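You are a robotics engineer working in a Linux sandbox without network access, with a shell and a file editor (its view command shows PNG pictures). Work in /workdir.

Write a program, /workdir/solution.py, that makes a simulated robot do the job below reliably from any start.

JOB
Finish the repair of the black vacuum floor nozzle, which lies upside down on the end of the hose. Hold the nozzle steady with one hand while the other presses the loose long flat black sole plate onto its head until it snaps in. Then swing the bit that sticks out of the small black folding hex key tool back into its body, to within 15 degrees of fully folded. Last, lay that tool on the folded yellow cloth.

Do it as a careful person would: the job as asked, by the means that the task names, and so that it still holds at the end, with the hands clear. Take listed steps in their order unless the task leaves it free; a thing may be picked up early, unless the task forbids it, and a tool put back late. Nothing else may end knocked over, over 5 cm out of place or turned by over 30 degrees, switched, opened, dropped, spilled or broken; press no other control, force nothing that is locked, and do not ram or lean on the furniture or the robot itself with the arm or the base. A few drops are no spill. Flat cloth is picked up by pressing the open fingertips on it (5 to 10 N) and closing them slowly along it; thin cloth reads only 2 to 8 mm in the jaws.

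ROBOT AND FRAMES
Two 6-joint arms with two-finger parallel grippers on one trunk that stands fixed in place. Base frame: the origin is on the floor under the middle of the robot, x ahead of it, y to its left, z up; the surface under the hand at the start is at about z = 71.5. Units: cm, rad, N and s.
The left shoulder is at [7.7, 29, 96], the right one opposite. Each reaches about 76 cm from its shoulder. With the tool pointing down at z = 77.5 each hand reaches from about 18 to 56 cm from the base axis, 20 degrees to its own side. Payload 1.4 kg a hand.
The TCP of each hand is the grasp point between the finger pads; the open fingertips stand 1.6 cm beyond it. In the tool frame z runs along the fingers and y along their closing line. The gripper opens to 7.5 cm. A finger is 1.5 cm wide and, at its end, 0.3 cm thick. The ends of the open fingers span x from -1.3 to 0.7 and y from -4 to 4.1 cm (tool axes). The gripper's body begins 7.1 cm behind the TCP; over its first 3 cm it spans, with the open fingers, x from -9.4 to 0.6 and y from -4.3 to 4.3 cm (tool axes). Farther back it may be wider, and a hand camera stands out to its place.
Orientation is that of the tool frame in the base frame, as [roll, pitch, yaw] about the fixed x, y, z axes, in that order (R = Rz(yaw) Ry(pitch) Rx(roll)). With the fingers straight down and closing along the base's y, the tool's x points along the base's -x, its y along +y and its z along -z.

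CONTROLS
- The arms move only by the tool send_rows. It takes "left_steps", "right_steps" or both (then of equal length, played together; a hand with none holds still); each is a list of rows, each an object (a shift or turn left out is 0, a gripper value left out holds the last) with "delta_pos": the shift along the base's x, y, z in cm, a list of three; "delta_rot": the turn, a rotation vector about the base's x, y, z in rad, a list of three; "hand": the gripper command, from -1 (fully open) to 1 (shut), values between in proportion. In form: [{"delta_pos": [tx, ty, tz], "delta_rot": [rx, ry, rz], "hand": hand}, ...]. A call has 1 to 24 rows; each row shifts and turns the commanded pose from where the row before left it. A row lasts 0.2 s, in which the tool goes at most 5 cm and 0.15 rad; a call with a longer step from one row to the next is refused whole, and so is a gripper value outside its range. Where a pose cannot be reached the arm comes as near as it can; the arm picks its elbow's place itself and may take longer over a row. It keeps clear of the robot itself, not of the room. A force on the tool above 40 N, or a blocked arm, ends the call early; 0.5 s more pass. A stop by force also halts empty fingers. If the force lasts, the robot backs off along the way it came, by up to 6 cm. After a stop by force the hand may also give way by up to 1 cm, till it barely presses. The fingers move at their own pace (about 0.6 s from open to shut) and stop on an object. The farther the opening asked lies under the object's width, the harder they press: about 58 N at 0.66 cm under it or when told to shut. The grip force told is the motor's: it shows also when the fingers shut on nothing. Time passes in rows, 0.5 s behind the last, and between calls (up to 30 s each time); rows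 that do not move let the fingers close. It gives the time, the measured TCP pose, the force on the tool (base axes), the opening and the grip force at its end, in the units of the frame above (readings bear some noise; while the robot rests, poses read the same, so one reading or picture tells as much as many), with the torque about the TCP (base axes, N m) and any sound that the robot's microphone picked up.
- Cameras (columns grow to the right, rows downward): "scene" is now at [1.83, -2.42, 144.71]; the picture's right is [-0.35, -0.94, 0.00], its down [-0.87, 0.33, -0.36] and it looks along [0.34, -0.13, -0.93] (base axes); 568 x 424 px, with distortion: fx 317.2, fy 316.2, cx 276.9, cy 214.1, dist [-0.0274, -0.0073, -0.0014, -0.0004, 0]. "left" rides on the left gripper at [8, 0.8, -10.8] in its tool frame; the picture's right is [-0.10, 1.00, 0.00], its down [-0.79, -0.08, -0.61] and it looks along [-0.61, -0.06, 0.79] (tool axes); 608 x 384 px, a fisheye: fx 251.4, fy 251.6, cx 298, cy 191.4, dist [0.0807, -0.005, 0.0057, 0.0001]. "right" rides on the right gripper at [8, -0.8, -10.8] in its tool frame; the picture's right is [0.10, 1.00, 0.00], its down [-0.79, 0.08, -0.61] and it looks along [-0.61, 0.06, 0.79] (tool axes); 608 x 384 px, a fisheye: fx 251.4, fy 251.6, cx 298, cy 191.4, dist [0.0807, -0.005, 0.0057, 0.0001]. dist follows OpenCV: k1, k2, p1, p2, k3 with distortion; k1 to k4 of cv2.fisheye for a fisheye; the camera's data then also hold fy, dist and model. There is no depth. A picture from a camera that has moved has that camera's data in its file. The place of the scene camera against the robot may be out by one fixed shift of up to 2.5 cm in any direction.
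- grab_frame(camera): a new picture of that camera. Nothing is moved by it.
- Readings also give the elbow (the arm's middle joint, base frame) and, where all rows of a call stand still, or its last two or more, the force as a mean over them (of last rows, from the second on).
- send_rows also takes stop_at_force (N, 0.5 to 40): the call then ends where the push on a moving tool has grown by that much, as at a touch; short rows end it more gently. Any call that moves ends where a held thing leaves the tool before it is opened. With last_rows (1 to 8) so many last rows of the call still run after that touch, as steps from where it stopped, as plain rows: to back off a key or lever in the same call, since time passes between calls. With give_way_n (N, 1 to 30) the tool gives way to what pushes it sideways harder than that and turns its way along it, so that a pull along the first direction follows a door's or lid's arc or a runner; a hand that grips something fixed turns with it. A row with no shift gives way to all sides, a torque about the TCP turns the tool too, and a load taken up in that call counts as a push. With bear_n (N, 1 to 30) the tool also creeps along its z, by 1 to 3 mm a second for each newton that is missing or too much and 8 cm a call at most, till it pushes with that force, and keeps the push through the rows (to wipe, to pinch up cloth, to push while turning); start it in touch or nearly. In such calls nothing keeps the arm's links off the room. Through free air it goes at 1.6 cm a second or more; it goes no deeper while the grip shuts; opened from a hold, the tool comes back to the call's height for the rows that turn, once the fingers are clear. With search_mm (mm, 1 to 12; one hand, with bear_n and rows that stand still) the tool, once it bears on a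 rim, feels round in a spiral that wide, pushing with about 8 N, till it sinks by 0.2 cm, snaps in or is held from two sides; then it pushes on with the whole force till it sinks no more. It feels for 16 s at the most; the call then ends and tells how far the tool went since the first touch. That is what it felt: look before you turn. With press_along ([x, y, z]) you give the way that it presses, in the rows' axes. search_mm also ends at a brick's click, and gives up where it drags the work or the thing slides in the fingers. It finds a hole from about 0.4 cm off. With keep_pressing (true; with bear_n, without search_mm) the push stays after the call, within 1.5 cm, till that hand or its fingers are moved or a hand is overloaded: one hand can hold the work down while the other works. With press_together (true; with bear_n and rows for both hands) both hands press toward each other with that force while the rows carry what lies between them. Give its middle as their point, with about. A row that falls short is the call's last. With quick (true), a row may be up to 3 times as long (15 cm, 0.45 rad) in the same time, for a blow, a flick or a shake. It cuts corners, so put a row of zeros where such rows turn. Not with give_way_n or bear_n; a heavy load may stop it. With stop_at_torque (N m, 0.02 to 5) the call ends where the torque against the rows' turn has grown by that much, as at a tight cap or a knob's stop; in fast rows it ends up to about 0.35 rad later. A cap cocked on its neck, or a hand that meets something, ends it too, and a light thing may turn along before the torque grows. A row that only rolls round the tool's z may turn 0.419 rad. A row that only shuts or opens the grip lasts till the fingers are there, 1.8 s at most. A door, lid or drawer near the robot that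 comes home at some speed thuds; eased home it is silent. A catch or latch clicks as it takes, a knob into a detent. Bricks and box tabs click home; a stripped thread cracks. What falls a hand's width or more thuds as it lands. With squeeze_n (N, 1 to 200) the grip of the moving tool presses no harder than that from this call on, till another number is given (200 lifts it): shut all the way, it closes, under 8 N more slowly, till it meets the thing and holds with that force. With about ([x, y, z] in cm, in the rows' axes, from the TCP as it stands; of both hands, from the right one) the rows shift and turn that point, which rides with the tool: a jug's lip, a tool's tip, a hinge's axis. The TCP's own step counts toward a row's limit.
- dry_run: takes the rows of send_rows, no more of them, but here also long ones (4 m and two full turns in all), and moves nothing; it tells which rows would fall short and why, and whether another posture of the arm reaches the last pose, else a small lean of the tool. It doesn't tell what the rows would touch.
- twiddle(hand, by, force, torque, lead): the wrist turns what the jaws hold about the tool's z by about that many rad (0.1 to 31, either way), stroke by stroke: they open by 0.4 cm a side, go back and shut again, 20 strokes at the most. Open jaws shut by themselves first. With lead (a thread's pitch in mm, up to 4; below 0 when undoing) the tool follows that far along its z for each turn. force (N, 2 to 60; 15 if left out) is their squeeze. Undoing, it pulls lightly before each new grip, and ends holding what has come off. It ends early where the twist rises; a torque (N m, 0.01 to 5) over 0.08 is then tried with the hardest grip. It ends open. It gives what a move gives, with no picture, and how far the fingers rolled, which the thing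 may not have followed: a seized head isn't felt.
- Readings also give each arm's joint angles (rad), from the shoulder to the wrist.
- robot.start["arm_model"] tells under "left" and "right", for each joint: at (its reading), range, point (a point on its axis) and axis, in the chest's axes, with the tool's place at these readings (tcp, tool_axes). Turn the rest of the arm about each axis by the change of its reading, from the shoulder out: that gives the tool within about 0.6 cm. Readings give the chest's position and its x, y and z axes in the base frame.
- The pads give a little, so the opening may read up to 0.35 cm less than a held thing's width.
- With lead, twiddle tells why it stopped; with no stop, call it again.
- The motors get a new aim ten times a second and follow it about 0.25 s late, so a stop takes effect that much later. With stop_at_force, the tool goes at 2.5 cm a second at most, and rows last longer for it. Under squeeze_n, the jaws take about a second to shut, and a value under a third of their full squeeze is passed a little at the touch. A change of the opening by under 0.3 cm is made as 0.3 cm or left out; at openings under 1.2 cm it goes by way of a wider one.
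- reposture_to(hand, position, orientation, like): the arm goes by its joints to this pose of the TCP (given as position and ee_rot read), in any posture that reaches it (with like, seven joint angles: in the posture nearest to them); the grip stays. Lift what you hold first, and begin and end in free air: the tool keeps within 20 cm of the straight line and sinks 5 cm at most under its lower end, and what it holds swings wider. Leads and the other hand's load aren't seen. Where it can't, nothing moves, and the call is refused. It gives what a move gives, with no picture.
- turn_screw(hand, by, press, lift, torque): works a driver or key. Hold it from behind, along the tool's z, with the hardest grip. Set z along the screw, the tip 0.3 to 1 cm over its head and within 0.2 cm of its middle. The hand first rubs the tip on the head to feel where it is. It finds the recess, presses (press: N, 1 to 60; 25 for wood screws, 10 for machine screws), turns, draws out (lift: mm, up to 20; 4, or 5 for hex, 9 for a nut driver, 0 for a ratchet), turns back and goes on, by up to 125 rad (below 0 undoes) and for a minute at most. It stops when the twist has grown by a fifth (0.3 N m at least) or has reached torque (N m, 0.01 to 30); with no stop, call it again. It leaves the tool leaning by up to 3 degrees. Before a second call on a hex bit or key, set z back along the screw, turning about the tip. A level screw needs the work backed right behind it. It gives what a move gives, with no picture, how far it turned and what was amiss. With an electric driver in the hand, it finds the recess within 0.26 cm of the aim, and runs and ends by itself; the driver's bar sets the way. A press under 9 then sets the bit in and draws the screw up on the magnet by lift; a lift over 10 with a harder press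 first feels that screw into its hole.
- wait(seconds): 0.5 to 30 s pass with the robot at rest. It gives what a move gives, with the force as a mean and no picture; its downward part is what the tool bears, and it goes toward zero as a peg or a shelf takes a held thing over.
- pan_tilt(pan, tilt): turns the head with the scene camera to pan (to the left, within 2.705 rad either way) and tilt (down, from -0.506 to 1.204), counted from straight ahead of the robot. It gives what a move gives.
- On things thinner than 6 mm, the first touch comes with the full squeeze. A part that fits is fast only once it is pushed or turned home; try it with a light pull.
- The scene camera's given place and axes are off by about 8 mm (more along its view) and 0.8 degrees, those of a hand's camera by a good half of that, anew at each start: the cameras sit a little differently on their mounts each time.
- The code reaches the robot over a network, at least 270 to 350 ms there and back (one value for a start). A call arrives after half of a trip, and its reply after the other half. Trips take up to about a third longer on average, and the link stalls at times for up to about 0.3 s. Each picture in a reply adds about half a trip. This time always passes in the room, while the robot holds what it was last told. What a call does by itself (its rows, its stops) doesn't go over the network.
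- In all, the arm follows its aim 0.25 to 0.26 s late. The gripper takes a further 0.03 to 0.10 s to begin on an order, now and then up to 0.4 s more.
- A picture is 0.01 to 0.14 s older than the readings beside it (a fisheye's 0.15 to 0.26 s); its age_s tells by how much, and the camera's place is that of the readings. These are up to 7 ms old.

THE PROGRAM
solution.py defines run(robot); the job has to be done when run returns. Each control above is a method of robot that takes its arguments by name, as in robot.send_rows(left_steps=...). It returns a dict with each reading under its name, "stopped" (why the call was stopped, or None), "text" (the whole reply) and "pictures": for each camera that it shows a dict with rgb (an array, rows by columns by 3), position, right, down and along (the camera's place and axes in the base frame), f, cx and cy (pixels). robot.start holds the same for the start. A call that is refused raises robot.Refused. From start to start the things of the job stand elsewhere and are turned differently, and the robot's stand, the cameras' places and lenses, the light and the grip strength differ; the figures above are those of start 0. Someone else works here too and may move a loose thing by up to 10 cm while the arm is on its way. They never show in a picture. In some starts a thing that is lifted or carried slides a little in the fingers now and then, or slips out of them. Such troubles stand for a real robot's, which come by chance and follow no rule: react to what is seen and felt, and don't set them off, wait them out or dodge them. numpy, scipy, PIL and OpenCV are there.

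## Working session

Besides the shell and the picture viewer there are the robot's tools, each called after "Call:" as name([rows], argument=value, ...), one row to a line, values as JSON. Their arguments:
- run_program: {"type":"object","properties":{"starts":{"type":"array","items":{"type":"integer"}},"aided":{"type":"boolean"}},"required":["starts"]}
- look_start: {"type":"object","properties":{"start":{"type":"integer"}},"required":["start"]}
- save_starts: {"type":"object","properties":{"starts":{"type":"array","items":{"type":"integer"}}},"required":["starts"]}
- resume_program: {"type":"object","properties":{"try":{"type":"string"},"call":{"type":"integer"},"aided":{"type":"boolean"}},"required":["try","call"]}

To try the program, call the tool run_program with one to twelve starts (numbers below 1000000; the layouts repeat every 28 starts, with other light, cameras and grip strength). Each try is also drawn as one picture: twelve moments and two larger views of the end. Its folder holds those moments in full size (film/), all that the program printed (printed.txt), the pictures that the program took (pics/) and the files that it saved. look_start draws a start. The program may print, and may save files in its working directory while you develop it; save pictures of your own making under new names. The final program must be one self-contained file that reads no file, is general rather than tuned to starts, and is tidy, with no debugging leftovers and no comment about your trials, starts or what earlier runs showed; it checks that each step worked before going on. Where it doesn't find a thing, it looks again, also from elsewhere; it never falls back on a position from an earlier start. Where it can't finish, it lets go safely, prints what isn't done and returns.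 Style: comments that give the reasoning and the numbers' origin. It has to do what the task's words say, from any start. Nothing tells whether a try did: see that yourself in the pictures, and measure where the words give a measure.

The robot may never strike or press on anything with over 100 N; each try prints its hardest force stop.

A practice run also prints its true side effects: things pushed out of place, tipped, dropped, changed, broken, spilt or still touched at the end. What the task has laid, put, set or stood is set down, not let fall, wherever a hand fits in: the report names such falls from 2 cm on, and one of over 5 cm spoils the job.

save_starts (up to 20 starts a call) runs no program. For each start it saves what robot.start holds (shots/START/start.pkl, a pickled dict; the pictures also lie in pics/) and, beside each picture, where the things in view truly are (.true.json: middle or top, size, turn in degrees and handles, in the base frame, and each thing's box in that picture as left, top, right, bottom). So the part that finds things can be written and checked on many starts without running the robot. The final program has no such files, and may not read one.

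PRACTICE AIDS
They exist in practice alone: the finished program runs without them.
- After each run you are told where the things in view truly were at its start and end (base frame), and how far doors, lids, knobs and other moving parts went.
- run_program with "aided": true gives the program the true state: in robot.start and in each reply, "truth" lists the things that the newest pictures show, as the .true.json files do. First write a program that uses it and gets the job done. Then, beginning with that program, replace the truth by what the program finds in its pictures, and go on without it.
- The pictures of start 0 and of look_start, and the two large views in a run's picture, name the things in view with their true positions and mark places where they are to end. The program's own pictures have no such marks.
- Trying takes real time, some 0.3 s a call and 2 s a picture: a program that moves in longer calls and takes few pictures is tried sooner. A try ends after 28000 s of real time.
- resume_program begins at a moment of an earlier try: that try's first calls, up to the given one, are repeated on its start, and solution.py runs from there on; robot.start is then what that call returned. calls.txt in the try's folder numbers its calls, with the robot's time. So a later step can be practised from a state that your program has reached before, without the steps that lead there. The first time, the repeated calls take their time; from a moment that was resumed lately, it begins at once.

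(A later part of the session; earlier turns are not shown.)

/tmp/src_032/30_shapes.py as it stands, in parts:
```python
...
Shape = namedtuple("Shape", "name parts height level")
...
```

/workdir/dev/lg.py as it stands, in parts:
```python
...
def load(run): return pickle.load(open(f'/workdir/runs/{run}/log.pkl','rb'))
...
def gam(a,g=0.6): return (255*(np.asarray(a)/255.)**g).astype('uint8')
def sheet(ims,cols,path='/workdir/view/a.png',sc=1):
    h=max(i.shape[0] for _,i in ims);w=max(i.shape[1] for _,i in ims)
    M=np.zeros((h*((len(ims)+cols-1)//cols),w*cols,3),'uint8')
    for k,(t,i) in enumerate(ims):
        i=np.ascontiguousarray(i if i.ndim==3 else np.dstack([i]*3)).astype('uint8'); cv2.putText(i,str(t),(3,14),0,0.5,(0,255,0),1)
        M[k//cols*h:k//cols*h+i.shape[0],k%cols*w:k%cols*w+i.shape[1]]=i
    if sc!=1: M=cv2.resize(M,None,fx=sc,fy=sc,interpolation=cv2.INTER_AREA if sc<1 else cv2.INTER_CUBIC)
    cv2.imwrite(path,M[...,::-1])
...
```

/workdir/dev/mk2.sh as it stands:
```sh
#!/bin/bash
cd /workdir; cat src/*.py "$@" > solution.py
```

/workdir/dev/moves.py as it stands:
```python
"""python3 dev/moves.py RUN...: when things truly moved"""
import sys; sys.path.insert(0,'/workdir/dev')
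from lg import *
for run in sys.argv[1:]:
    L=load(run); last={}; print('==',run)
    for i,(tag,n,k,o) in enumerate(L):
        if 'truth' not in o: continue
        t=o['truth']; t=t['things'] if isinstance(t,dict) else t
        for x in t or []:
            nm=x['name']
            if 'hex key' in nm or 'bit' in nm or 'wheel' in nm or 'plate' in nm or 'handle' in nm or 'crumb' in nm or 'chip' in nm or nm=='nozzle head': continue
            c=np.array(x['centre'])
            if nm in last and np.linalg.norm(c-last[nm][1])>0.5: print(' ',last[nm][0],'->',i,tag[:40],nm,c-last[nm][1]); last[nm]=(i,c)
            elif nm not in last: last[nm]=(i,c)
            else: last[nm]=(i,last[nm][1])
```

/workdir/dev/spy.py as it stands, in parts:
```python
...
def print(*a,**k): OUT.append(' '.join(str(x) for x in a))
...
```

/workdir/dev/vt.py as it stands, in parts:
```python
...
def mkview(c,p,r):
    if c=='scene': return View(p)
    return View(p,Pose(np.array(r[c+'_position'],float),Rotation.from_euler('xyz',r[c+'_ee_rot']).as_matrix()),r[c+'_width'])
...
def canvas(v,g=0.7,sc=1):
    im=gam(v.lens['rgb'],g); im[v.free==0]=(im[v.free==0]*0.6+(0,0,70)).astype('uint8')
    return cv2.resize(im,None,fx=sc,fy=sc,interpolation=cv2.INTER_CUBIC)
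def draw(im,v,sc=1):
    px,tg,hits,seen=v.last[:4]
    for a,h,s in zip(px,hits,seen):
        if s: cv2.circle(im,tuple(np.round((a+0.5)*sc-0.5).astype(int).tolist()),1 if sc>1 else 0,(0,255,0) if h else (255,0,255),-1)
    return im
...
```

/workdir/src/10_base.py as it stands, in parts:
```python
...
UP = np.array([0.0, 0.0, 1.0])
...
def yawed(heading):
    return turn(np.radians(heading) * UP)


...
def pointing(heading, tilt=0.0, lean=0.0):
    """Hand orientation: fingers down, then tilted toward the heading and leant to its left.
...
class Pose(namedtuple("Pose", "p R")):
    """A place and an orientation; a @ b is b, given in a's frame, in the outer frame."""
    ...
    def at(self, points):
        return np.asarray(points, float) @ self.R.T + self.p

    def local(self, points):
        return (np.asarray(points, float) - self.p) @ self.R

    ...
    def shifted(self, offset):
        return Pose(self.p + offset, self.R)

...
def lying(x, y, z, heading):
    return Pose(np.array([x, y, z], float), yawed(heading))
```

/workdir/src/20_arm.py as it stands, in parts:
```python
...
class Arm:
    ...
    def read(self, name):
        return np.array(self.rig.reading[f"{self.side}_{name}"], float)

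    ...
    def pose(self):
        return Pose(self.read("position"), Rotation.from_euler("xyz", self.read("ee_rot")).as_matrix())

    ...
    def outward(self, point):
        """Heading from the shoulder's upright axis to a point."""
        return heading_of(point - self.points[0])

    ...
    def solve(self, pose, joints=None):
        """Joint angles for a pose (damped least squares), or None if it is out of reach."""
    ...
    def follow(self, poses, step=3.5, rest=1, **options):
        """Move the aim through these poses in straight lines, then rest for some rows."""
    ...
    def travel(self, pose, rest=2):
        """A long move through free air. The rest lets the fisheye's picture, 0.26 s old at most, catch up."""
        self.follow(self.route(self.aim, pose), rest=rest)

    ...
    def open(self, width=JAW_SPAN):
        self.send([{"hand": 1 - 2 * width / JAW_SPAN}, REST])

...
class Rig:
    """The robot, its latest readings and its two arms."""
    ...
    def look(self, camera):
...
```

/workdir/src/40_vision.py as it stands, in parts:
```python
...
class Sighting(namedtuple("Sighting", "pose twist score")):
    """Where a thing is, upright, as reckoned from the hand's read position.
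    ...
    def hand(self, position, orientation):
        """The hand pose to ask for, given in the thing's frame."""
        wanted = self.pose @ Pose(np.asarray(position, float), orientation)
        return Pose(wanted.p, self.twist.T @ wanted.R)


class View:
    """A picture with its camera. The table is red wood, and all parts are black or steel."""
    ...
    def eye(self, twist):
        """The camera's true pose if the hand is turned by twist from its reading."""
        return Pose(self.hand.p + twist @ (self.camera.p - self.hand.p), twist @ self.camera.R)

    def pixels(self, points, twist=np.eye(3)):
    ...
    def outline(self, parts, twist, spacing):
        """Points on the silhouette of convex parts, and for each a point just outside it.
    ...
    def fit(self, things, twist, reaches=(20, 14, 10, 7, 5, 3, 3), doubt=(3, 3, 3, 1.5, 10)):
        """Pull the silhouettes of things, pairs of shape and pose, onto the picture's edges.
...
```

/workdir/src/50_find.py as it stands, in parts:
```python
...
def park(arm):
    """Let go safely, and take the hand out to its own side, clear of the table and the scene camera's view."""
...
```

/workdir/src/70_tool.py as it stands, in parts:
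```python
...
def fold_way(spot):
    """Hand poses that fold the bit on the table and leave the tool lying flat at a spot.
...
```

View /workdir/view/a.png

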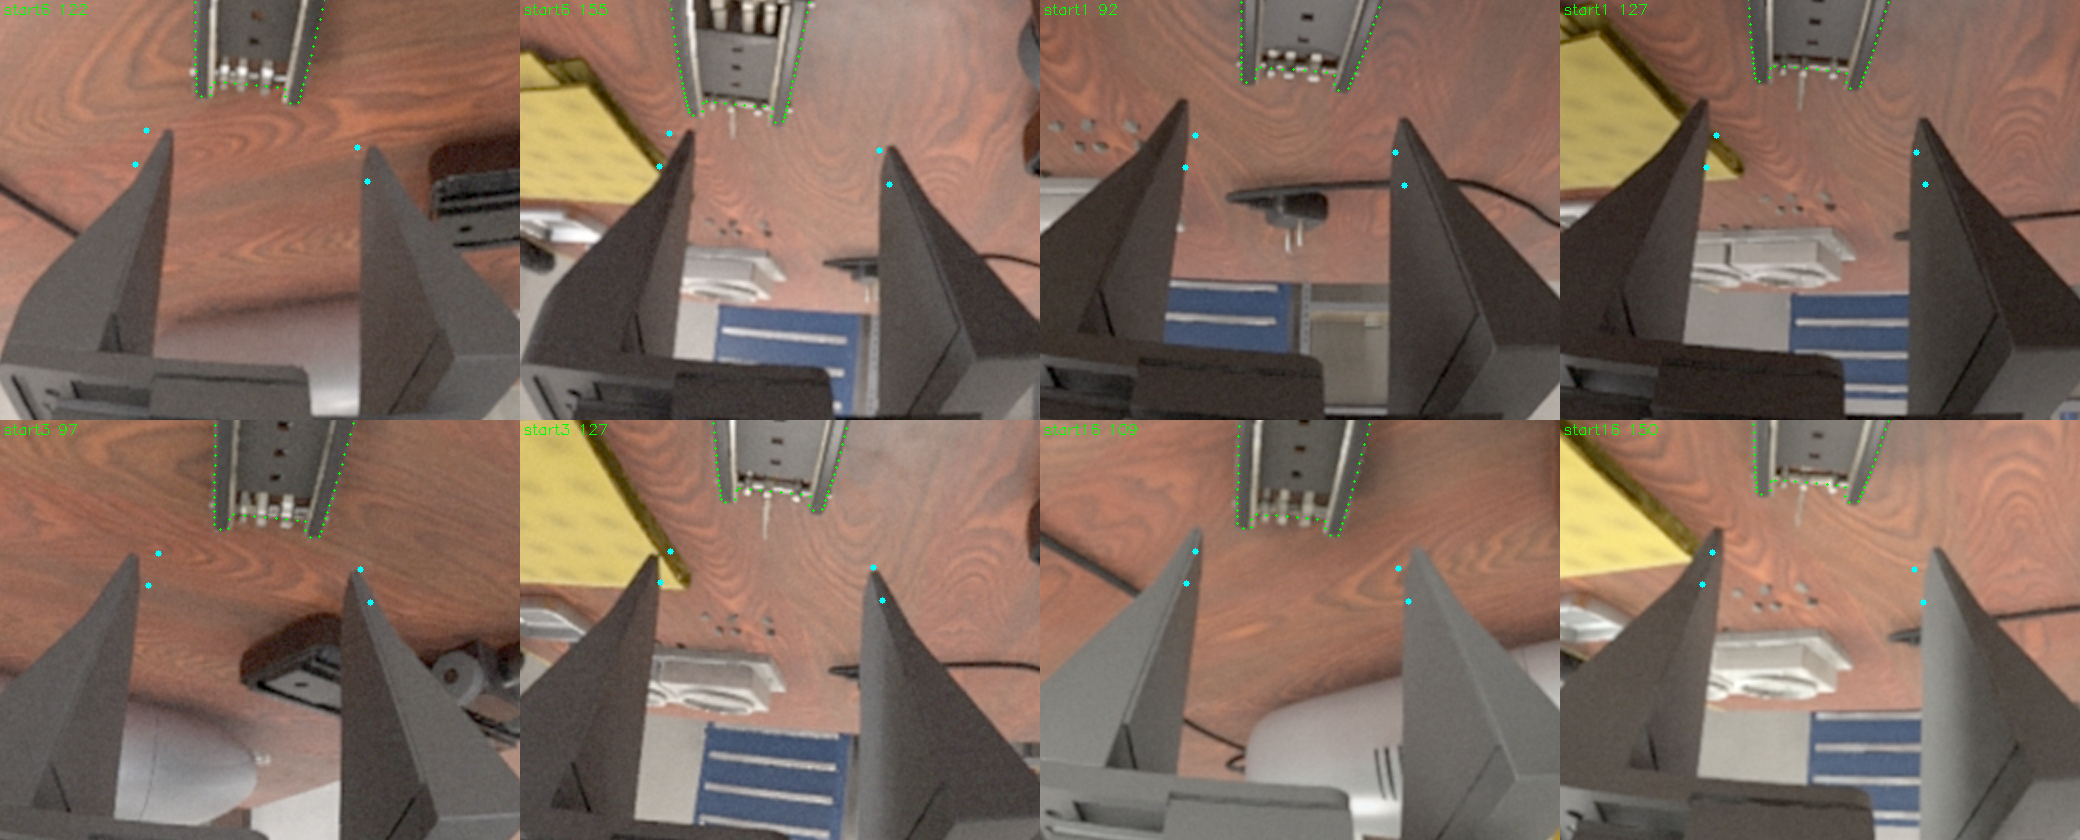

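```bash
cd /workdir; cat > /tmp/f.py <<'E'
exec(open('/workdir/dev/vt.py').read())
ims=[]
for s in (0,1,2,3):
    r=pickle.load(open(f'/workdir/shots/{s}/start.pkl','rb'))
    for c in ('left','right'):
        v=mkview(c,r['pictures'][c],r); print(s,c,v.hand.local(v.camera.p).round(2),r[c+'_width'])
        im=cv2.resize(gam(v.lens['rgb'],0.6),None,fx=1.5,fy=1.5,interpolation=cv2.INTER_CUBIC)
        ims.append((f'{s} {c}',im[200:520,220:680].copy()))
sheet(ims,4)
E
python3 /tmp/f.py; ls shots | wc -l
```

```text
0 left [  7.99   0.64 -10.88] 7.5
0 right [  7.9   -0.87 -10.78] 7.5
1 left [  7.98   0.93 -10.88] 7.5
1 right [  8.07  -0.68 -10.79] 7.5
2 left [  7.89   0.66 -10.87] 7.5
2 right [  7.88  -0.84 -10.79] 7.5
3 left [  7.82   0.64 -10.87] 7.49
3 right [  7.86  -0.78 -10.78] 7.49
28
```

View /workdir/view/a.png

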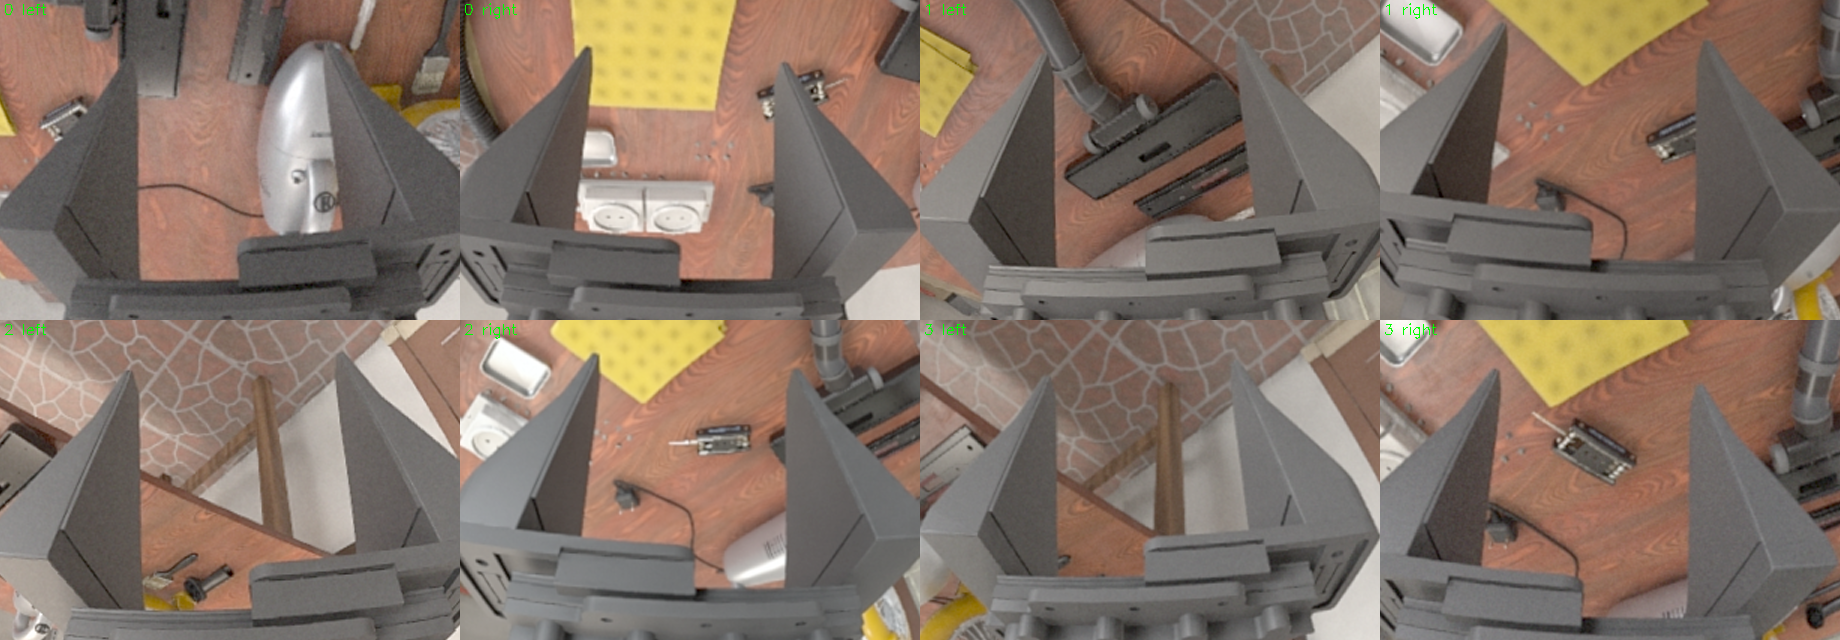

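```bash
cd /workdir; cat > dev/fmodel.py <<'E'
exec(open('/workdir/dev/vt.py').read())
from scipy.optimize import least_squares
def fingers(q,w=7.5):
    secs=[np.array([(x,w/2+y,z) for x,y in ((a,0),(b,0),(b,t))]) for z,(a,b,t) in zip((1.6,0.3,-4.5),np.reshape(q,(3,3)))]
    parts=[np.vstack(secs[:2]),np.vstack(secs[1:])]
    return Shape('fingers',parts+[p*(1,-1,1) for p in parts],0,0)
VS=[]
for s in range(28):
    r=pickle.load(open(f'/workdir/shots/{s}/start.pkl','rb'))
    for c in ('left','right'):
        h=mkview(c,r['pictures'][c],r).hand; VS.append((f'{s}{c[0]}',View(r['pictures'][c]),h))
q=np.array([-0.2,0.1,0.15, -1.0,0.4,0.45, -4.0,0.6,2.6])
def dist(v,pose,tw,q,T):
    sh=fingers(q); pts,out,_=v.outline([pose.at(p) for p in sh.parts],tw,0.05)
    px=v.pixels(pts,tw); n=v.pixels(out,tw)-px; n/=np.linalg.norm(n,axis=1,keepdims=True)
    k=np.linalg.norm(T[:,None]-px[None],axis=2).argmin(1)
    return ((T-px[k])*n[k]).sum(1)
for it in range(5):
    sh=fingers(q); res=[]
    for name,v,h in VS:
        f=v.fit([(sh,h)],np.eye(3),doubt=(0.3,0.3,0.3,1,0.1))[0]
        px,tg,hits,seen=v.last
        good=(np.linalg.norm(px-tg,axis=1)<3)&(hits|(it==0))
        res.append((f,h.local(f.pose.p),tg[good]))
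    S=np.array([r[1] for r in res]); sc=np.array([r[0].score for r in res]); ok=sc>np.percentile(sc,25)
    m=S[ok].mean(0); print(it,'score',np.percentile(sc,[0,10,50,90]),'mean',m,'std',S[ok].std(0),q.round(2))
    def r(q):
        return np.concatenate([dist(v,Pose(f.pose.p-h.R@m,f.pose.R),f.twist,q,T[::2]) for (nm,v,h),(f,s,T),o in zip(VS,res,ok) if o]+[(q-q0)*2])
    q0=q.copy()
    if it<4: q=least_squares(r,q,loss='soft_l1',diff_step=1e-2,max_nfev=6).x
ims=[]
for (name,v,h),(f,s,T) in list(zip(VS,res))[:16]:
    ims.append((f'{name} {f.score:.2f} {s.round(2)}',draw(canvas(v,0.6,1.5),v,1.5)[200:520,220:680].copy()))
sheet(ims,4)
for (name,v,h),(f,s,T) in zip(VS,res): print(name,round(f.score,2),s.round(2),end=' | ')
E
time python3 dev/fmodel.py
```

```text
0 score [0.22 0.29 0.36 0.45] mean [-0.21 -0.06  0.21] std [0.44 0.28 0.33] [-0.2   0.1   0.15 -1.    0.4   0.45 -4.    0.6   2.6 ]
1 score [0.22 0.28 0.39 0.46] mean [-0.04 -0.08  0.11] std [0.43 0.29 0.36] [-0.01  0.14  0.04 -1.35  0.41  0.32 -4.11  0.67  2.27]
2 score [0.24 0.3  0.38 0.45] mean [-0.02 -0.08 -0.06] std [0.4  0.29 0.36] [-0.12  0.32 -0.11 -1.45  0.47  0.32 -4.39  0.74  2.13]
3 score [0.24 0.32 0.4  0.48] mean [ 0.02 -0.05 -0.1 ] std [0.41 0.3  0.36] [ 0.42 -0.15  0.02 -1.54  0.38  0.43 -4.4   0.61  2.18]
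4 score [0.23 0.3  0.42 0.5 ] mean [-0.03 -0.04 -0.06] std [0.41 0.3  0.33] [ 0.4   0.07  0.02 -1.46  0.4   0.43 -4.43  0.63  2.09]
0l 0.23 [-0.45 -0.5   1.31] | 0r 0.45 [-0.56 -0.09 -0.  ] | 1l 0.47 [-0.15 -0.05  0.14] | 1r 0.48 [ 0.6  -0.07  0.11] | 2l 0.29 [ 0.31  0.18 -0.47] | 2r 0.41 [0.1  0.25 0.1 ] | 3l 0.31 [-0.68 -0.47  0.68] | 3r 0.53 [-0.4  -0.37 -0.47] | 4l 0.35 [-0.05  0.07  0.1 ] | 4r 0.5 [ 0.14  0.54 -0.23] | 5l 0.31 [ 0.55 -0.53 -0.51] | 5r 0.46 [ 0.27 -0.16 -0.34] | 6l 0.33 [-0.26  0.15 -0.17] | 6r 0.44 [-1.11  0.63  0.92] | 7l 0.29 [0.22 0.24 0.17] | 7r 0.49 [-0.69 -0.01 -0.09] | 8l 0.36 [-0.14 -0.54 -0.25] | 8r 0.55 [-0.26 -0.01 -0.11] | 9l 0.39 [ 0.26  0.45 -0.72] | 9r 0.33 [ 0.41 -0.44  0.93] | 10l 0.45 [-0.62 -0.35  0.22] | 10r 0.53 [ 0.47  0.25 -0.2 ] | 11l 0.37 [-0.32 -0.02 -0.47] | 11r 0.44 [-0.23  0.11  0.26] | 12l 0.31 [ 0.57  0.34 -0.59] | 12r 0.43 [ 0.46 -0.12 -0.07] | 13l 0.5 [ 0.1   0.04 -0.13] | 13r 0.38 [-0.04  0.16  0.11] | 14l 0.29 [0.22 0.13 0.24] | 14r 0.42 [ 0.04 -0.28  0.62] | 15l 0.36 [-0.91 -0.07  0.25] | 15r 0.47 [ 0.09 -0.07 -0.59] | 16l 0.28 [-0.07 -0.3   0.21] | 16r 0.4 [0.31 0.15 0.16] | 17l 0.44 [-0.21 -0.26 -0.29] | 17r 0.54 [-0.16 -0.42 -0.17] | 18l 0.35 [-0.26 -0.38  0.28] | 18r 0.45 [ 0.03 -0.11 -0.44] | 19l 0.36 [-0.58  0.63 -0.19] | 19r 0.45 [-0.06  0.23 -0.06] | 20l 0.39 [-0.49 -0.    0.06] | 20r 0.46 [ 0.04 -0.04  0.2 ] | 21l 0.33 [ 0.68 -0.27 -0.2 ] | 21r 0.45 [ 0.13 -0.25  0.42] | 22l 0.41 [ 0.12 -0.38 -0.08] | 22r 0.44 [ 0.01 -0.26  0.43] | 23l 0.38 [0.13 0.3  0.  ] | 23r 0.37 [ 0.6  -0.51 -0.19] | 24l 0.45 [ 0.31 -0.13 -0.57] | 24r 0.43 [ 0.59 -0.21 -0.28] | 25l 0.3 [-0.01  0.09 -0.07] | 25r 0.41 [ 0.36 -0.42 -0.33] | 26l 0.24 [-0.3   0.28 -0.29] | 26r 0.42 [ 0.64 -0.58 -0.21] | 27l 0.46 [-0.38  0.3  -0.35] | 27r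 0.44 [0.29 0.1  0.22] | 
real	0m23.334s
user	0m24.329s
sys	0m0.599s
```

View /workdir/view/a.png

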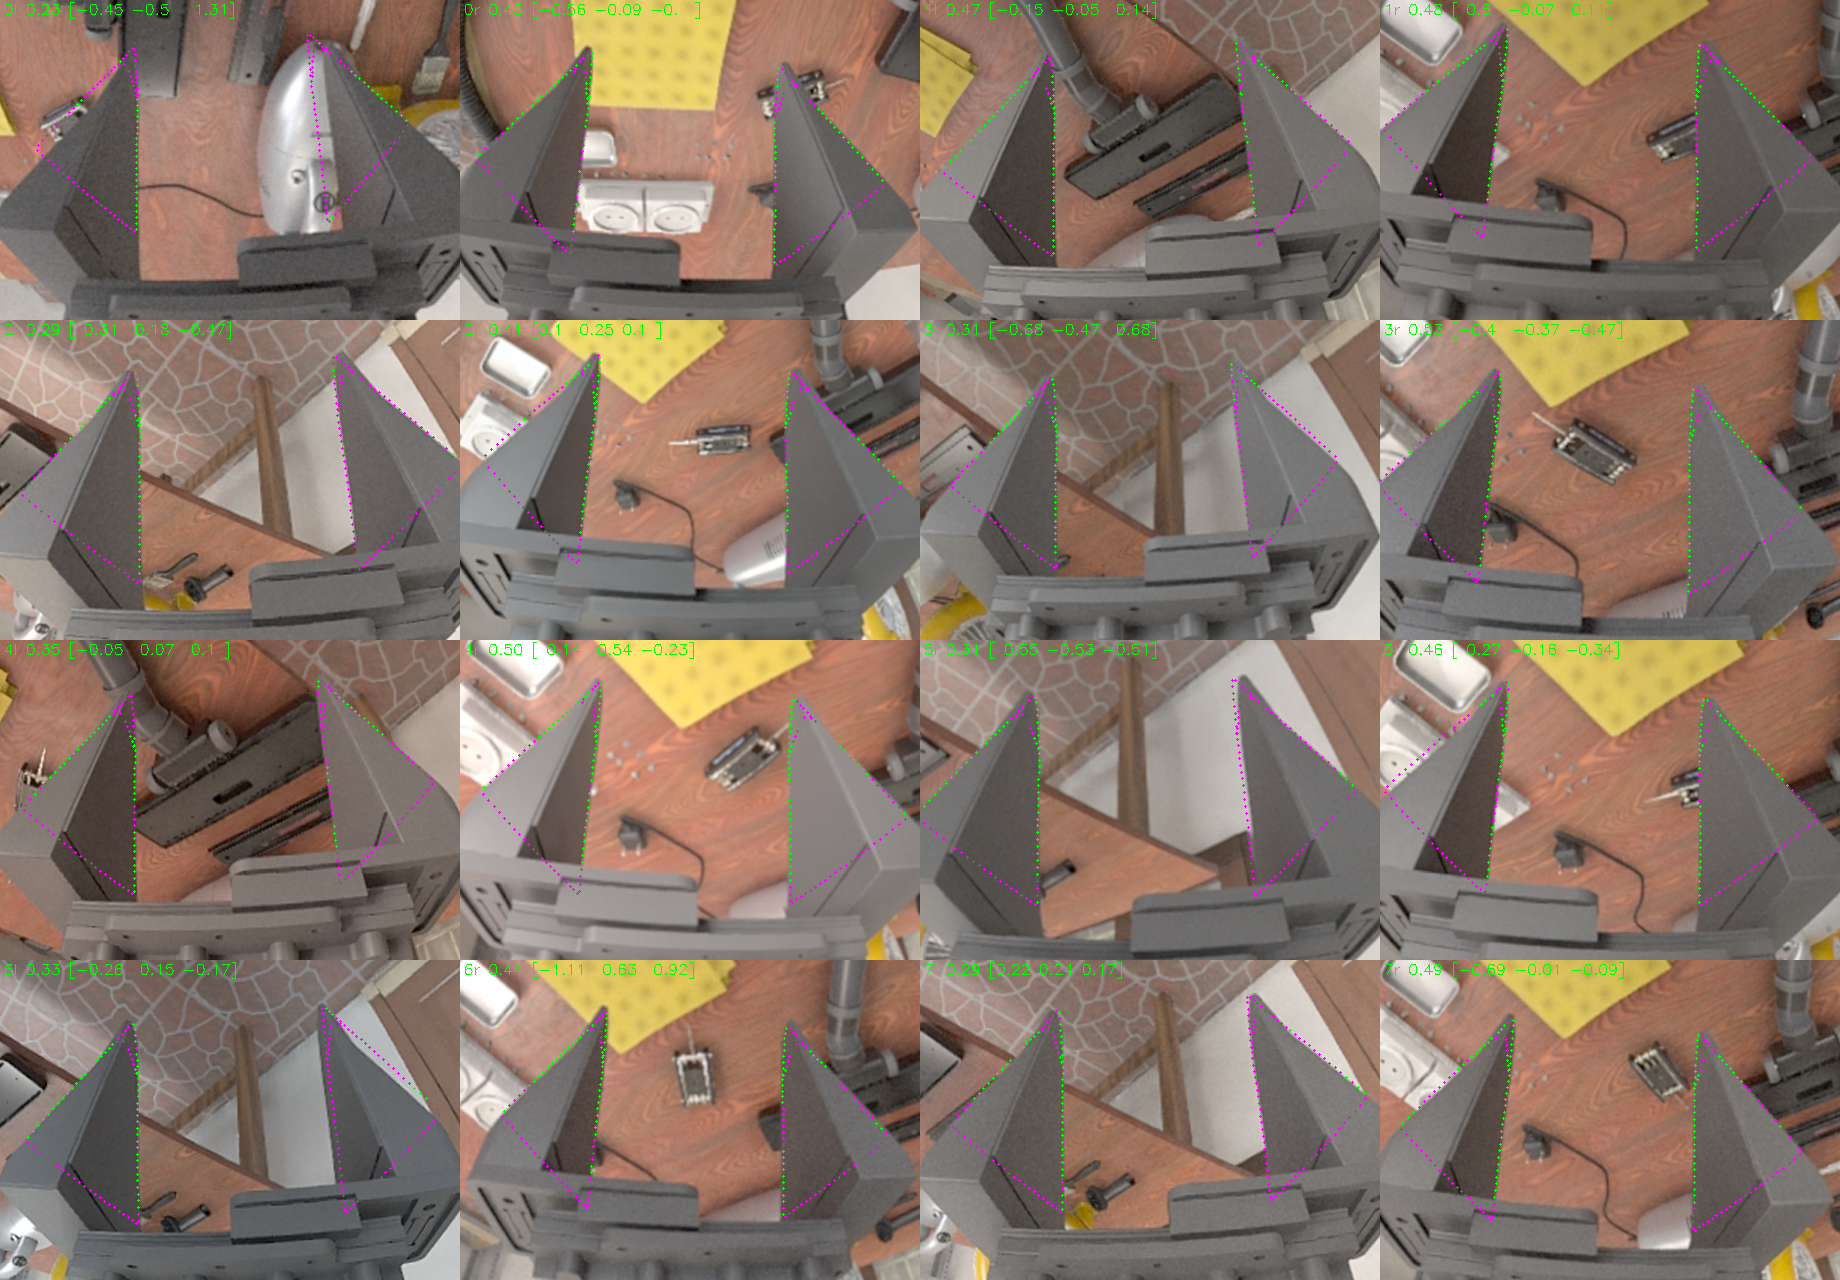

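```bash
cd /workdir; cat > dev/c1.py <<'E'


def dev_run(robot):
    rig = Rig(robot)
    for arm in (rig.left, rig.right):
        side = np.sign(arm.points[0][1])
        park(arm)
        arm.follow([], rest=2); rig.look(arm.side)
        for heading, tilt in ((20, -25), (50, -25), (-10, -25)):
            arm.travel(Pose(np.array([28, 42 * side, 96.0]), pointing(heading * side, tilt)))
            rig.look(arm.side)
E
dev/mk2.sh dev/spy.py dev/c1.py
```

```text
(no output)
```

Call:
run_program(starts=[0,6,3,21], aided=true)

```text
start 0: the program ran to its end; ended at 6 s after 4 calls; force stops 0; side effects: none; picture: runs/034_start0/film.png
truly, at the start (base frame, cm): vacuum floor nozzle middle [35.5, -1.5, 73.5], turned 150.0 degrees; nozzle head middle [38.4, 7.6, 72.8], turned to 0.0 degrees (shut -14.0, open 14.0); fold-out cross-head bit middle [53.7, -2.4, 72.5], turned to 178.0 degrees (shut 0.0, open 180.0); folding hex key tool middle [55.8, -7.2, 72.6], turned 26.0 degrees; folded cleaning cloth middle [50.0, -24.0, 72.5], turned -90.0 degrees; vacuum hose handle middle [33.4, -19.9, 73.4], turned 150.0 degrees; near nozzle wheel middle [32.9, 2.7, 74.4], turned to 0.0 degrees (shut 0.0, open 360.0); nozzle sole plate middle [39.0, 20.1, 72.0], turned -90.0 degrees; far nozzle wheel middle [41.7, 1.0, 74.4], turned to 0.0 degrees (shut 0.0, open 360.0); hand vacuum switch middle [58.9, 25.0, 86.4], turned to -11.0 degrees (shut -11.0, open 11.0); hand vacuum dust cup middle [50.4, 25.8, 76.8], turned -95.0 degrees; dust cup release button middle [58.8, 22.4, 82.6], slid to -0.0 (shut 0.0, open 0.3); fan speed knob middle [53.0, 39.4, 97.5], turned to 0.0 degrees (shut 0.0, open 100.0); clear-handled screwdriver middle [46.8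, 31.1, 72.0], turned -99.0 degrees; steel parts dish middle [65.0, -32.5, 72.3], turned -86.0 degrees; fan front grille middle [54.5, 45.2, 87.0], turned -91.0 degrees
truly, at the end (base frame, cm): vacuum floor nozzle middle [35.5, -1.5, 73.5], turned 150.0 degrees; nozzle head middle [38.4, 7.6, 72.8], turned to 0.0 degrees (shut -14.0, open 14.0); fold-out cross-head bit middle [53.7, -2.4, 72.5], turned to 178.0 degrees (shut 0.0, open 180.0); folding hex key tool middle [55.8, -7.2, 72.6], turned 26.0 degrees; folded cleaning cloth middle [50.0, -24.0, 72.5], turned -90.0 degrees; vacuum hose handle middle [33.4, -19.9, 73.4], turned 150.0 degrees; fan speed knob middle [53.0, 39.4, 97.5], turned to 0.0 degrees (shut 0.0, open 100.0); fan front grille middle [54.5, 45.2, 87.0], turned -91.0 degrees; black dusting brush attachment middle [43.2, 49.9, 73.4], turned -86.0 degrees; clear-handled screwdriver middle [46.8, 31.1, 72.0], turned -99.0 degrees; black-handled paint brush middle [46.0, 43.7, 72.1], turned -89.0 degrees; far nozzle wheel middle [41.7, 1.0, 74.4], turned to 0.0 degrees (shut 0.0, open 360.0); fan rotor middle [58.6, 45.2, 87.0], turned to -0.0 degrees (shut 0.0, open 360.0); two millimetre hex key middle [54.1, -5.7, 72.6], turned to 0.0 degrees (shut 0.0, open 180.0); six millimetre hex key middle [57.2, -8.8, 72.7], turned to 0.0 degrees (shut 0.0, open 180.0); near nozzle wheel middle [32.9, 2.7, 74.4], turned to 0.0 degrees (shut 0.0, open 360.0)
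truly, parts that move: nozzle head turns from -14 (shut) to 14 (open) degrees: 0 at the start, 0 to 0 on the way, 0 at the end; fold-out cross-head bit turns from 0 (shut) to 180 (open) degrees: 178 at the start, 178 to 178 on the way, 178 at the end; near nozzle wheel turns from 0 (shut) to 360 (open) degrees: 0 at the start, 0 to 0 on the way, 0 at the end; far nozzle wheel turns from 0 (shut) to 360 (open) degrees: 0 at the start, 0 to 0 on the way, 0 at the end; hand vacuum switch turns from -11 (shut) to 11 (open) degrees: -11 at the start, -11 to -11 on the way, -11 at the end; dust cup release button slides from 0 (shut) to 3 (open) mm: -0 at the start, -0 to -0 on the way, -0 at the end; fan speed knob turns from 0 (shut) to 100 (open) degrees: 0 at the start, 0 to 0 on the way, 0 at the end; fan rotor turns from 0 (shut) to 360 (open) degrees: -0 at the start, -0 to -0 on the way, -0 at the end
Traceback (most recent call last):
  File "solution.py", line 1229, in run
    try: (globals().get('dev_run') or _run)(Spy(robot))
         ~~~~~~~~~~~~~~~~~~~~~~~~~~~~~~~~~~^^^^^^^^^^^^
  File "solution.py", line 1242, in dev_run
    arm.travel(Pose(np.array([28, 42 * side, 96.0]), pointing(heading * side, tilt)))
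    ~~~~~~~~~~^^^^^^^^^^^^^^^^^^^^^^^^^^^^^^^^^^^^^^^^^^^^^^^^^^^^^^^^^^^^^^^^^^^^^^^
  File "solution.py", line 217, in travel
    self.follow(self.route(self.aim, pose), rest=rest)
                ~~~~~~~~~~^^^^^^^^^^^^^^^^
  File "solution.py", line 184, in route
    raise Trouble(f"the {self.side} hand cannot reach {np.round(end.p)}")
<run_path>.Trouble: the left hand cannot reach [28. 42. 96.]

start 6: the program ran to its end; ended at 2 s after 2 calls; force stops 0; side effects: none; picture: runs/034_start6/film.png
truly, at the start (base frame, cm): vacuum floor nozzle middle [48.8, -1.5, 73.5], turned 105.0 degrees; nozzle head middle [57.2, 2.9, 72.8], turned to 0.0 degrees (shut -14.0, open 14.0); fold-out cross-head bit middle [51.7, -20.1, 72.5], turned to 178.0 degrees (shut 0.0, open 180.0); folding hex key tool middle [56.8, -18.8, 72.6], turned 106.0 degrees; folded cleaning cloth middle [43.1, -27.6, 72.5], turned -135.0 degrees; vacuum hose handle middle [34.3, -13.0, 73.4], turned 105.0 degrees; plastic chip middle [18.7, -26.2, 71.6], turned -165.0 degrees; far nozzle wheel middle [54.9, -4.0, 74.4], turned to 0.0 degrees (shut 0.0, open 360.0); steel parts dish middle [47.7, -44.2, 72.3], turned -131.0 degrees; near nozzle wheel middle [49.9, 3.4, 74.4], turned to 0.0 degrees (shut 0.0, open 360.0)
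truly, at the end (base frame, cm): vacuum floor nozzle middle [48.8, -1.5, 73.5], turned 105.0 degrees; nozzle head middle [57.2, 2.9, 72.8], turned to 0.0 degrees (shut -14.0, open 14.0); fold-out cross-head bit middle [51.7, -20.1, 72.5], turned to 178.0 degrees (shut 0.0, open 180.0); folding hex key tool middle [56.8, -18.8, 72.6], turned 106.0 degrees; folded cleaning cloth middle [43.1, -27.6, 72.5], turned -135.0 degrees; vacuum hose handle middle [34.3, -13.0, 73.4], turned 105.0 degrees; plastic chip middle [18.7, -26.2, 71.6], turned -165.0 degrees; far nozzle wheel middle [54.9, -4.0, 74.4], turned to 0.0 degrees (shut 0.0, open 360.0); steel parts dish middle [47.7, -44.2, 72.3], turned -131.0 degrees; near nozzle wheel middle [49.9, 3.4, 74.4], turned to 0.0 degrees (shut 0.0, open 360.0)
truly, parts that move: nozzle head turns from -14 (shut) to 14 (open) degrees: 0 at the start, 0 to 0 on the way, 0 at the end; fold-out cross-head bit turns from 0 (shut) to 180 (open) degrees: 178 at the start, 178 to 178 on the way, 178 at the end; far nozzle wheel turns from 0 (shut) to 360 (open) degrees: 0 at the start, 0 to 0 on the way, 0 at the end; near nozzle wheel turns from 0 (shut) to 360 (open) degrees: 0 at the start, 0 to 0 on the way, 0 at the end
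Traceback (most recent call last):
  File "solution.py", line 1229, in run
    try: (globals().get('dev_run') or _run)(Spy(robot))
         ~~~~~~~~~~~~~~~~~~~~~~~~~~~~~~~~~~^^^^^^^^^^^^
  File "solution.py", line 1242, in dev_run
    arm.travel(Pose(np.array([28, 42 * side, 96.0]), pointing(heading * side, tilt)))
    ~~~~~~~~~~^^^^^^^^^^^^^^^^^^^^^^^^^^^^^^^^^^^^^^^^^^^^^^^^^^^^^^^^^^^^^^^^^^^^^^^
  File "solution.py", line 217, in travel
    self.follow(self.route(self.aim, pose), rest=rest)
                ~~~~~~~~~~^^^^^^^^^^^^^^^^
  File "solution.py", line 184, in route
    raise Trouble(f"the {self.side} hand cannot reach {np.round(end.p)}")
<run_path>.Trouble: the left hand cannot reach [28. 42. 96.]

start 3: the program ran to its end; ended at 5 s after 4 calls; force stops 0; side effects: none; picture: runs/034_start3/film.png
truly, at the start (base frame, cm): vacuum floor nozzle middle [45.2, 2.1, 73.5], turned 105.0 degrees; nozzle head middle [53.7, 6.5, 72.8], turned to 0.0 degrees (shut -14.0, open 14.0); fold-out cross-head bit middle [53.1, -23.9, 72.5], turned to 178.0 degrees (shut 0.0, open 180.0); folding hex key tool middle [55.6, -19.3, 72.6], turned 153.0 degrees; folded cleaning cloth middle [39.6, -24.0, 72.5], turned -135.0 degrees; vacuum hose handle middle [30.8, -9.4, 73.4], turned 105.0 degrees; six millimetre hex key middle [56.1, -17.2, 72.7], turned to 0.0 degrees (shut 0.0, open 180.0); five millimetre hex key middle [56.9, -17.6, 72.7], turned to 0.0 degrees (shut 0.0, open 180.0); steel parts dish middle [44.2, -40.7, 72.3], turned -131.0 degrees; plastic chip middle [15.2, -22.7, 71.6], turned -165.0 degrees; far nozzle wheel middle [51.4, -0.5, 74.4], turned to 0.0 degrees (shut 0.0, open 360.0); grit crumb by the sockets middle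 [52.2, -41.3, 71.8], turned 157.0 degrees; grit crumb by the sockets middle [48.3, -46.1, 71.8], turned 77.0 degrees; near nozzle wheel middle [46.4, 6.9, 74.4], turned to 0.0 degrees (shut 0.0, open 360.0); black hand vacuum plug middle [71.1, -28.6, 73.4], turned 110.0 degrees; nozzle sole plate middle [63.0, 14.9, 72.0], turned -135.0 degrees
truly, at the end (base frame, cm): vacuum floor nozzle middle [45.2, 2.1, 73.5], turned 105.0 degrees; nozzle head middle [53.7, 6.5, 72.8], turned to 0.0 degrees (shut -14.0, open 14.0); fold-out cross-head bit middle [53.1, -23.9, 72.5], turned to 178.0 degrees (shut 0.0, open 180.0); folding hex key tool middle [55.6, -19.3, 72.6], turned 153.0 degrees; folded cleaning cloth middle [39.6, -24.0, 72.5], turned -135.0 degrees; vacuum hose handle middle [30.8, -9.4, 73.4], turned 105.0 degrees; two millimetre hex key middle [55.5, -21.6, 72.6], turned to 0.0 degrees (shut 0.0, open 180.0); six millimetre hex key middle [56.1, -17.2, 72.7], turned to 0.0 degrees (shut 0.0, open 180.0); grit crumb middle [54.5, -30.0, 71.7], turned -117.0 degrees; five millimetre hex key middle [56.9, -17.6, 72.7], turned to 0.0 degrees (shut 0.0, open 180.0); grit crumb middle [55.8, -28.4, 71.8], turned 16.0 degrees; steel parts dish middle [44.2, -40.7, 72.3], turned -131.0 degrees; four millimetre hex key middle [57.4, -17.9, 72.7], turned to 0.0 degrees (shut 0.0, open 180.0); grit crumb middle [56.5, -31.7, 71.8], turned -154.0 degrees; grit crumb middle [57.5, -30.7, 71.8], turned 5.0 degrees; plastic chip middle [15.2, -22.7, 71.6], turned -165.0 degrees
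truly, parts that move: nozzle head turns from -14 (shut) to 14 (open) degrees: 0 at the start, 0 to 0 on the way, 0 at the end; fold-out cross-head bit turns from 0 (shut) to 180 (open) degrees: 178 at the start, 178 to 178 on the way, 178 at the end; six millimetre hex key turns from 0 (shut) to 180 (open) degrees: 0 at the start, 0 to 0 on the way, 0 at the end; five millimetre hex key turns from 0 (shut) to 180 (open) degrees: 0 at the start, 0 to 0 on the way, 0 at the end; far nozzle wheel turns from 0 (shut) to 360 (open) degrees: 0 at the start, 0 to 0 on the way, 0 at the end; near nozzle wheel turns from 0 (shut) to 360 (open) degrees: 0 at the start, 0 to 0 on the way, 0 at the end; two millimetre hex key turns from 0 (shut) to 180 (open) degrees: 0 at the start, 0 to 0 on the way, 0 at the end; four millimetre hex key turns from 0 (shut) to 180 (open) degrees: 0 at the start, 0 to 0 on the way, 0 at the end
Traceback (most recent call last):
  File "solution.py", line 1229, in run
    try: (globals().get('dev_run') or _run)(Spy(robot))
         ~~~~~~~~~~~~~~~~~~~~~~~~~~~~~~~~~~^^^^^^^^^^^^
  File "solution.py", line 1242, in dev_run
    arm.travel(Pose(np.array([28, 42 * side, 96.0]), pointing(heading * side, tilt)))
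    ~~~~~~~~~~^^^^^^^^^^^^^^^^^^^^^^^^^^^^^^^^^^^^^^^^^^^^^^^^^^^^^^^^^^^^^^^^^^^^^^^
  File "solution.py", line 217, in travel
    self.follow(self.route(self.aim, pose), rest=rest)
                ~~~~~~~~~~^^^^^^^^^^^^^^^^
  File "solution.py", line 184, in route
    raise Trouble(f"the {self.side} hand cannot reach {np.round(end.p)}")
<run_path>.Trouble: the left hand cannot reach [28. 42. 96.]

start 21: the program ran to its end; ended at 7 s after 4 calls; force stops 0; side effects: none; picture: runs/034_start21/film.png
truly, at the start (base frame, cm): vacuum floor nozzle middle [45.2, -5.0, 73.5], turned 105.0 degrees; nozzle head middle [53.7, -0.6, 72.8], turned to 0.0 degrees (shut -14.0, open 14.0); fold-out cross-head bit middle [57.7, -25.9, 72.5], turned to 178.0 degrees (shut 0.0, open 180.0); folding hex key tool middle [52.7, -24.1, 72.6], turned -108.0 degrees; folded cleaning cloth middle [39.6, -31.1, 72.5], turned -135.0 degrees; near nozzle wheel middle [46.4, -0.2, 74.4], turned to 0.0 degrees (shut 0.0, open 360.0); vacuum hose handle middle [30.8, -16.5, 73.4], turned 105.0 degrees; far nozzle wheel middle [51.4, -7.5, 74.4], turned to 0.0 degrees (shut 0.0, open 360.0); plastic chip middle [15.2, -29.7, 71.6], turned -165.0 degrees; nozzle sole plate middle [63.0, 7.8, 72.0], turned -135.0 degrees; six millimetre hex key middle [50.5, -24.1, 72.7], turned to 0.0 degrees (shut 0.0, open 180.0); five millimetre hex key middle [50.8, -23.2, 72.7], turned to 0.0 degrees (shut 0.0, open 180.0); steel parts dish middle [44.2, -47.7, 72.3], turned -131.0 degrees; hand vacuum dust cup middle [75.1, 3.8, 76.8], turned -140.0 degrees
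truly, at the end (base frame, cm): vacuum floor nozzle middle [45.2, -5.0, 73.5], turned 105.0 degrees; nozzle head middle [53.7, -0.6, 72.8], turned to 0.0 degrees (shut -14.0, open 14.0); fold-out cross-head bit middle [57.7, -25.9, 72.5], turned to 178.0 degrees (shut 0.0, open 180.0); folding hex key tool middle [52.7, -24.1, 72.6], turned -108.0 degrees; folded cleaning cloth middle [39.6, -31.1, 72.5], turned -135.0 degrees; vacuum hose handle middle [30.8, -16.5, 73.4], turned 105.0 degrees; six millimetre hex key middle [50.5, -24.1, 72.7], turned to 0.0 degrees (shut 0.0, open 180.0); five millimetre hex key middle [50.8, -23.2, 72.7], turned to 0.0 degrees (shut 0.0, open 180.0); four millimetre hex key middle [51.0, -22.6, 72.7], turned to 0.0 degrees (shut 0.0, open 180.0); steel parts dish middle [44.2, -47.7, 72.3], turned -131.0 degrees; far nozzle wheel middle [51.4, -7.5, 74.4], turned to 0.0 degrees (shut 0.0, open 360.0); near nozzle wheel middle [46.4, -0.2, 74.4], turned to 0.0 degrees (shut 0.0, open 360.0)
truly, parts that move: nozzle head turns from -14 (shut) to 14 (open) degrees: 0 at the start, 0 to 0 on the way, 0 at the end; fold-out cross-head bit turns from 0 (shut) to 180 (open) degrees: 178 at the start, 178 to 178 on the way, 178 at the end; near nozzle wheel turns from 0 (shut) to 360 (open) degrees: 0 at the start, 0 to 0 on the way, 0 at the end; far nozzle wheel turns from 0 (shut) to 360 (open) degrees: 0 at the start, 0 to 0 on the way, 0 at the end; six millimetre hex key turns from 0 (shut) to 180 (open) degrees: 0 at the start, 0 to 0 on the way, 0 at the end; five millimetre hex key turns from 0 (shut) to 180 (open) degrees: 0 at the start, 0 to 0 on the way, 0 at the end; four millimetre hex key turns from 0 (shut) to 180 (open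) degrees: 0 at the start, 0 to 0 on the way, 0 at the end
Traceback (most recent call last):
  File "solution.py", line 1229, in run
    try: (globals().get('dev_run') or _run)(Spy(robot))
         ~~~~~~~~~~~~~~~~~~~~~~~~~~~~~~~~~~^^^^^^^^^^^^
  File "solution.py", line 1242, in dev_run
    arm.travel(Pose(np.array([28, 42 * side, 96.0]), pointing(heading * side, tilt)))
    ~~~~~~~~~~^^^^^^^^^^^^^^^^^^^^^^^^^^^^^^^^^^^^^^^^^^^^^^^^^^^^^^^^^^^^^^^^^^^^^^^
  File "solution.py", line 217, in travel
    self.follow(self.route(self.aim, pose), rest=rest)
                ~~~~~~~~~~^^^^^^^^^^^^^^^^
  File "solution.py", line 184, in route
    raise Trouble(f"the {self.side} hand cannot reach {np.round(end.p)}")
<run_path>.Trouble: the left hand cannot reach [28. 42. 96.]
```

```bash
cd /workdir; cat > /tmp/g.py <<'E'
exec(open('/workdir/dev/vt.py').read())
r=pickle.load(open('/workdir/shots/6/start.pkl','rb'))
class Rb: start=r
rig=Rig(Rb); h=rig.right
print(h.limits, h.points[0])
def ok(pose):
    j=h.solve(pose.shifted(1.5*yawed(h.outward(pose.p))[:,0]))
    return j is not None and np.abs(j[:,None]-h.limits).min()>=0.05 and h.solve(pose) is not None
for rad in (26,30,34,38,42,45,47,49,51):
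    s=''
    for off in range(-180,180,10):
        p=h.points[0]*(1,1,0)+rad*yawed(25)[:,0]
        spot=Sighting(lying(p[0],p[1],72.6,25+off),np.eye(3),1); way=fold_way(spot)
        s+='#' if all(ok(q) for q in (way[-1].shifted(5*UP),way[0].shifted(3*UP),way[3],way[-1])) else '.'
        if off in(-100,-10,80): s+='|'
    print(rad,s)
E
python3 /tmp/g.py
```

```text
[[-2.58  3.02]
 [-1.54  2.06]
 [ 0.03  3.05]
 [-1.54  1.54]
 [ 0.03  3.11]
 [-2.06  2.06]] [  6.02 -30.    91.9 ]
26 ........#|####.....|......###|##.......
30 ........#|###......|.......##|##.......
34 ........#|##.......|........#|##.......
38 ........#|##.......|........#|##.......
42 ........#|#........|.........|##.......
45 ........#|#........|.........|##.......
47 ........#|.........|.........|.#.......
49 .........|.........|.........|.........
51 .........|.........|.........|.........
```

```bash
cd /workdir; sed -i "s/ or nm=='nozzle head'//; s/if 'hex key' in nm or/if nm=='vacuum floor nozzle' or 'hex key' in nm or/" dev/moves.py; python3 dev/moves.py 033_start{1,3,6,9,16,27} 032_start{0,2,5,14,23} | cut -c1-130 | head -50; grep -H spot runs/033*/out.txt | cut -c1-140
```

```text
== 033_start1
  187 -> 188 open<set_down folded cleaning cloth [ 0.   0.5 -0.1]
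== 033_start3
  17 -> 18 shut<hold_nozzle nozzle head [ 0.6 -0.8  0. ]
== 033_start6
  18 -> 19 shut<hold_nozzle nozzle head [-0.4  1.7  0. ]
  171 -> 172 fold_on_table<fold_bit nozzle head [ 2.1 -3.1  0. ]
== 033_start9
== 033_start16
== 033_start27
== 032_start0
  121 -> 122 fold_on_table<fold_bit nozzle head [-1.4  0.6  0.1]
== 032_start2
== 032_start5
== 032_start14
== 032_start23
runs/033_start1/out.txt:   spot [47.73 -9.66 72.33] -64 6.287208 14.45911 46.43708684639958 9
runs/033_start1/out.txt:   spot [ 47.79 -10.79  72.41] -65 6.244108 14.685563 46.0022473014897 6
runs/033_start16/out.txt:   spot [ 48.62 -15.56  73.25] -71 8.2159395 11.83082 44.990321436175705 24
runs/033_start16/out.txt:   spot [ 48.11 -14.92  72.91] -70 8.331551 12.301885 44.72131243709981 0
runs/033_start27/out.txt:   spot [47.52 -8.91 72.58] -63 5.9375 15.459303 46.59274967987007 6
runs/033_start3/out.txt:   spot [47.38 -9.96 73.62] -64 4.8446302 15.417306 45.957523144745565 9
runs/033_start3/out.txt:   spot [46.62 -9.13 73.91] -63 4.9281187 15.0644 45.64093814036083 6
runs/033_start6/out.txt:   spot [47.29 -9.35 72.55] -63 4.1236434 15.519051 46.15128711172451 6
runs/033_start6/out.txt:   spot [34.    4.82 72.16] -39 5.3552523 0.2625 44.66785905495957 18
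runs/033_start9/out.txt:   spot [ 51.28 -33.59  71.89] 85 4.2069774 14.649045 45.42034051026571 54
runs/033_start9/out.txt:   spot [ 51.96 -33.87  72.03] 85 5.0316873 14.07349 46.124212851632436 24
```

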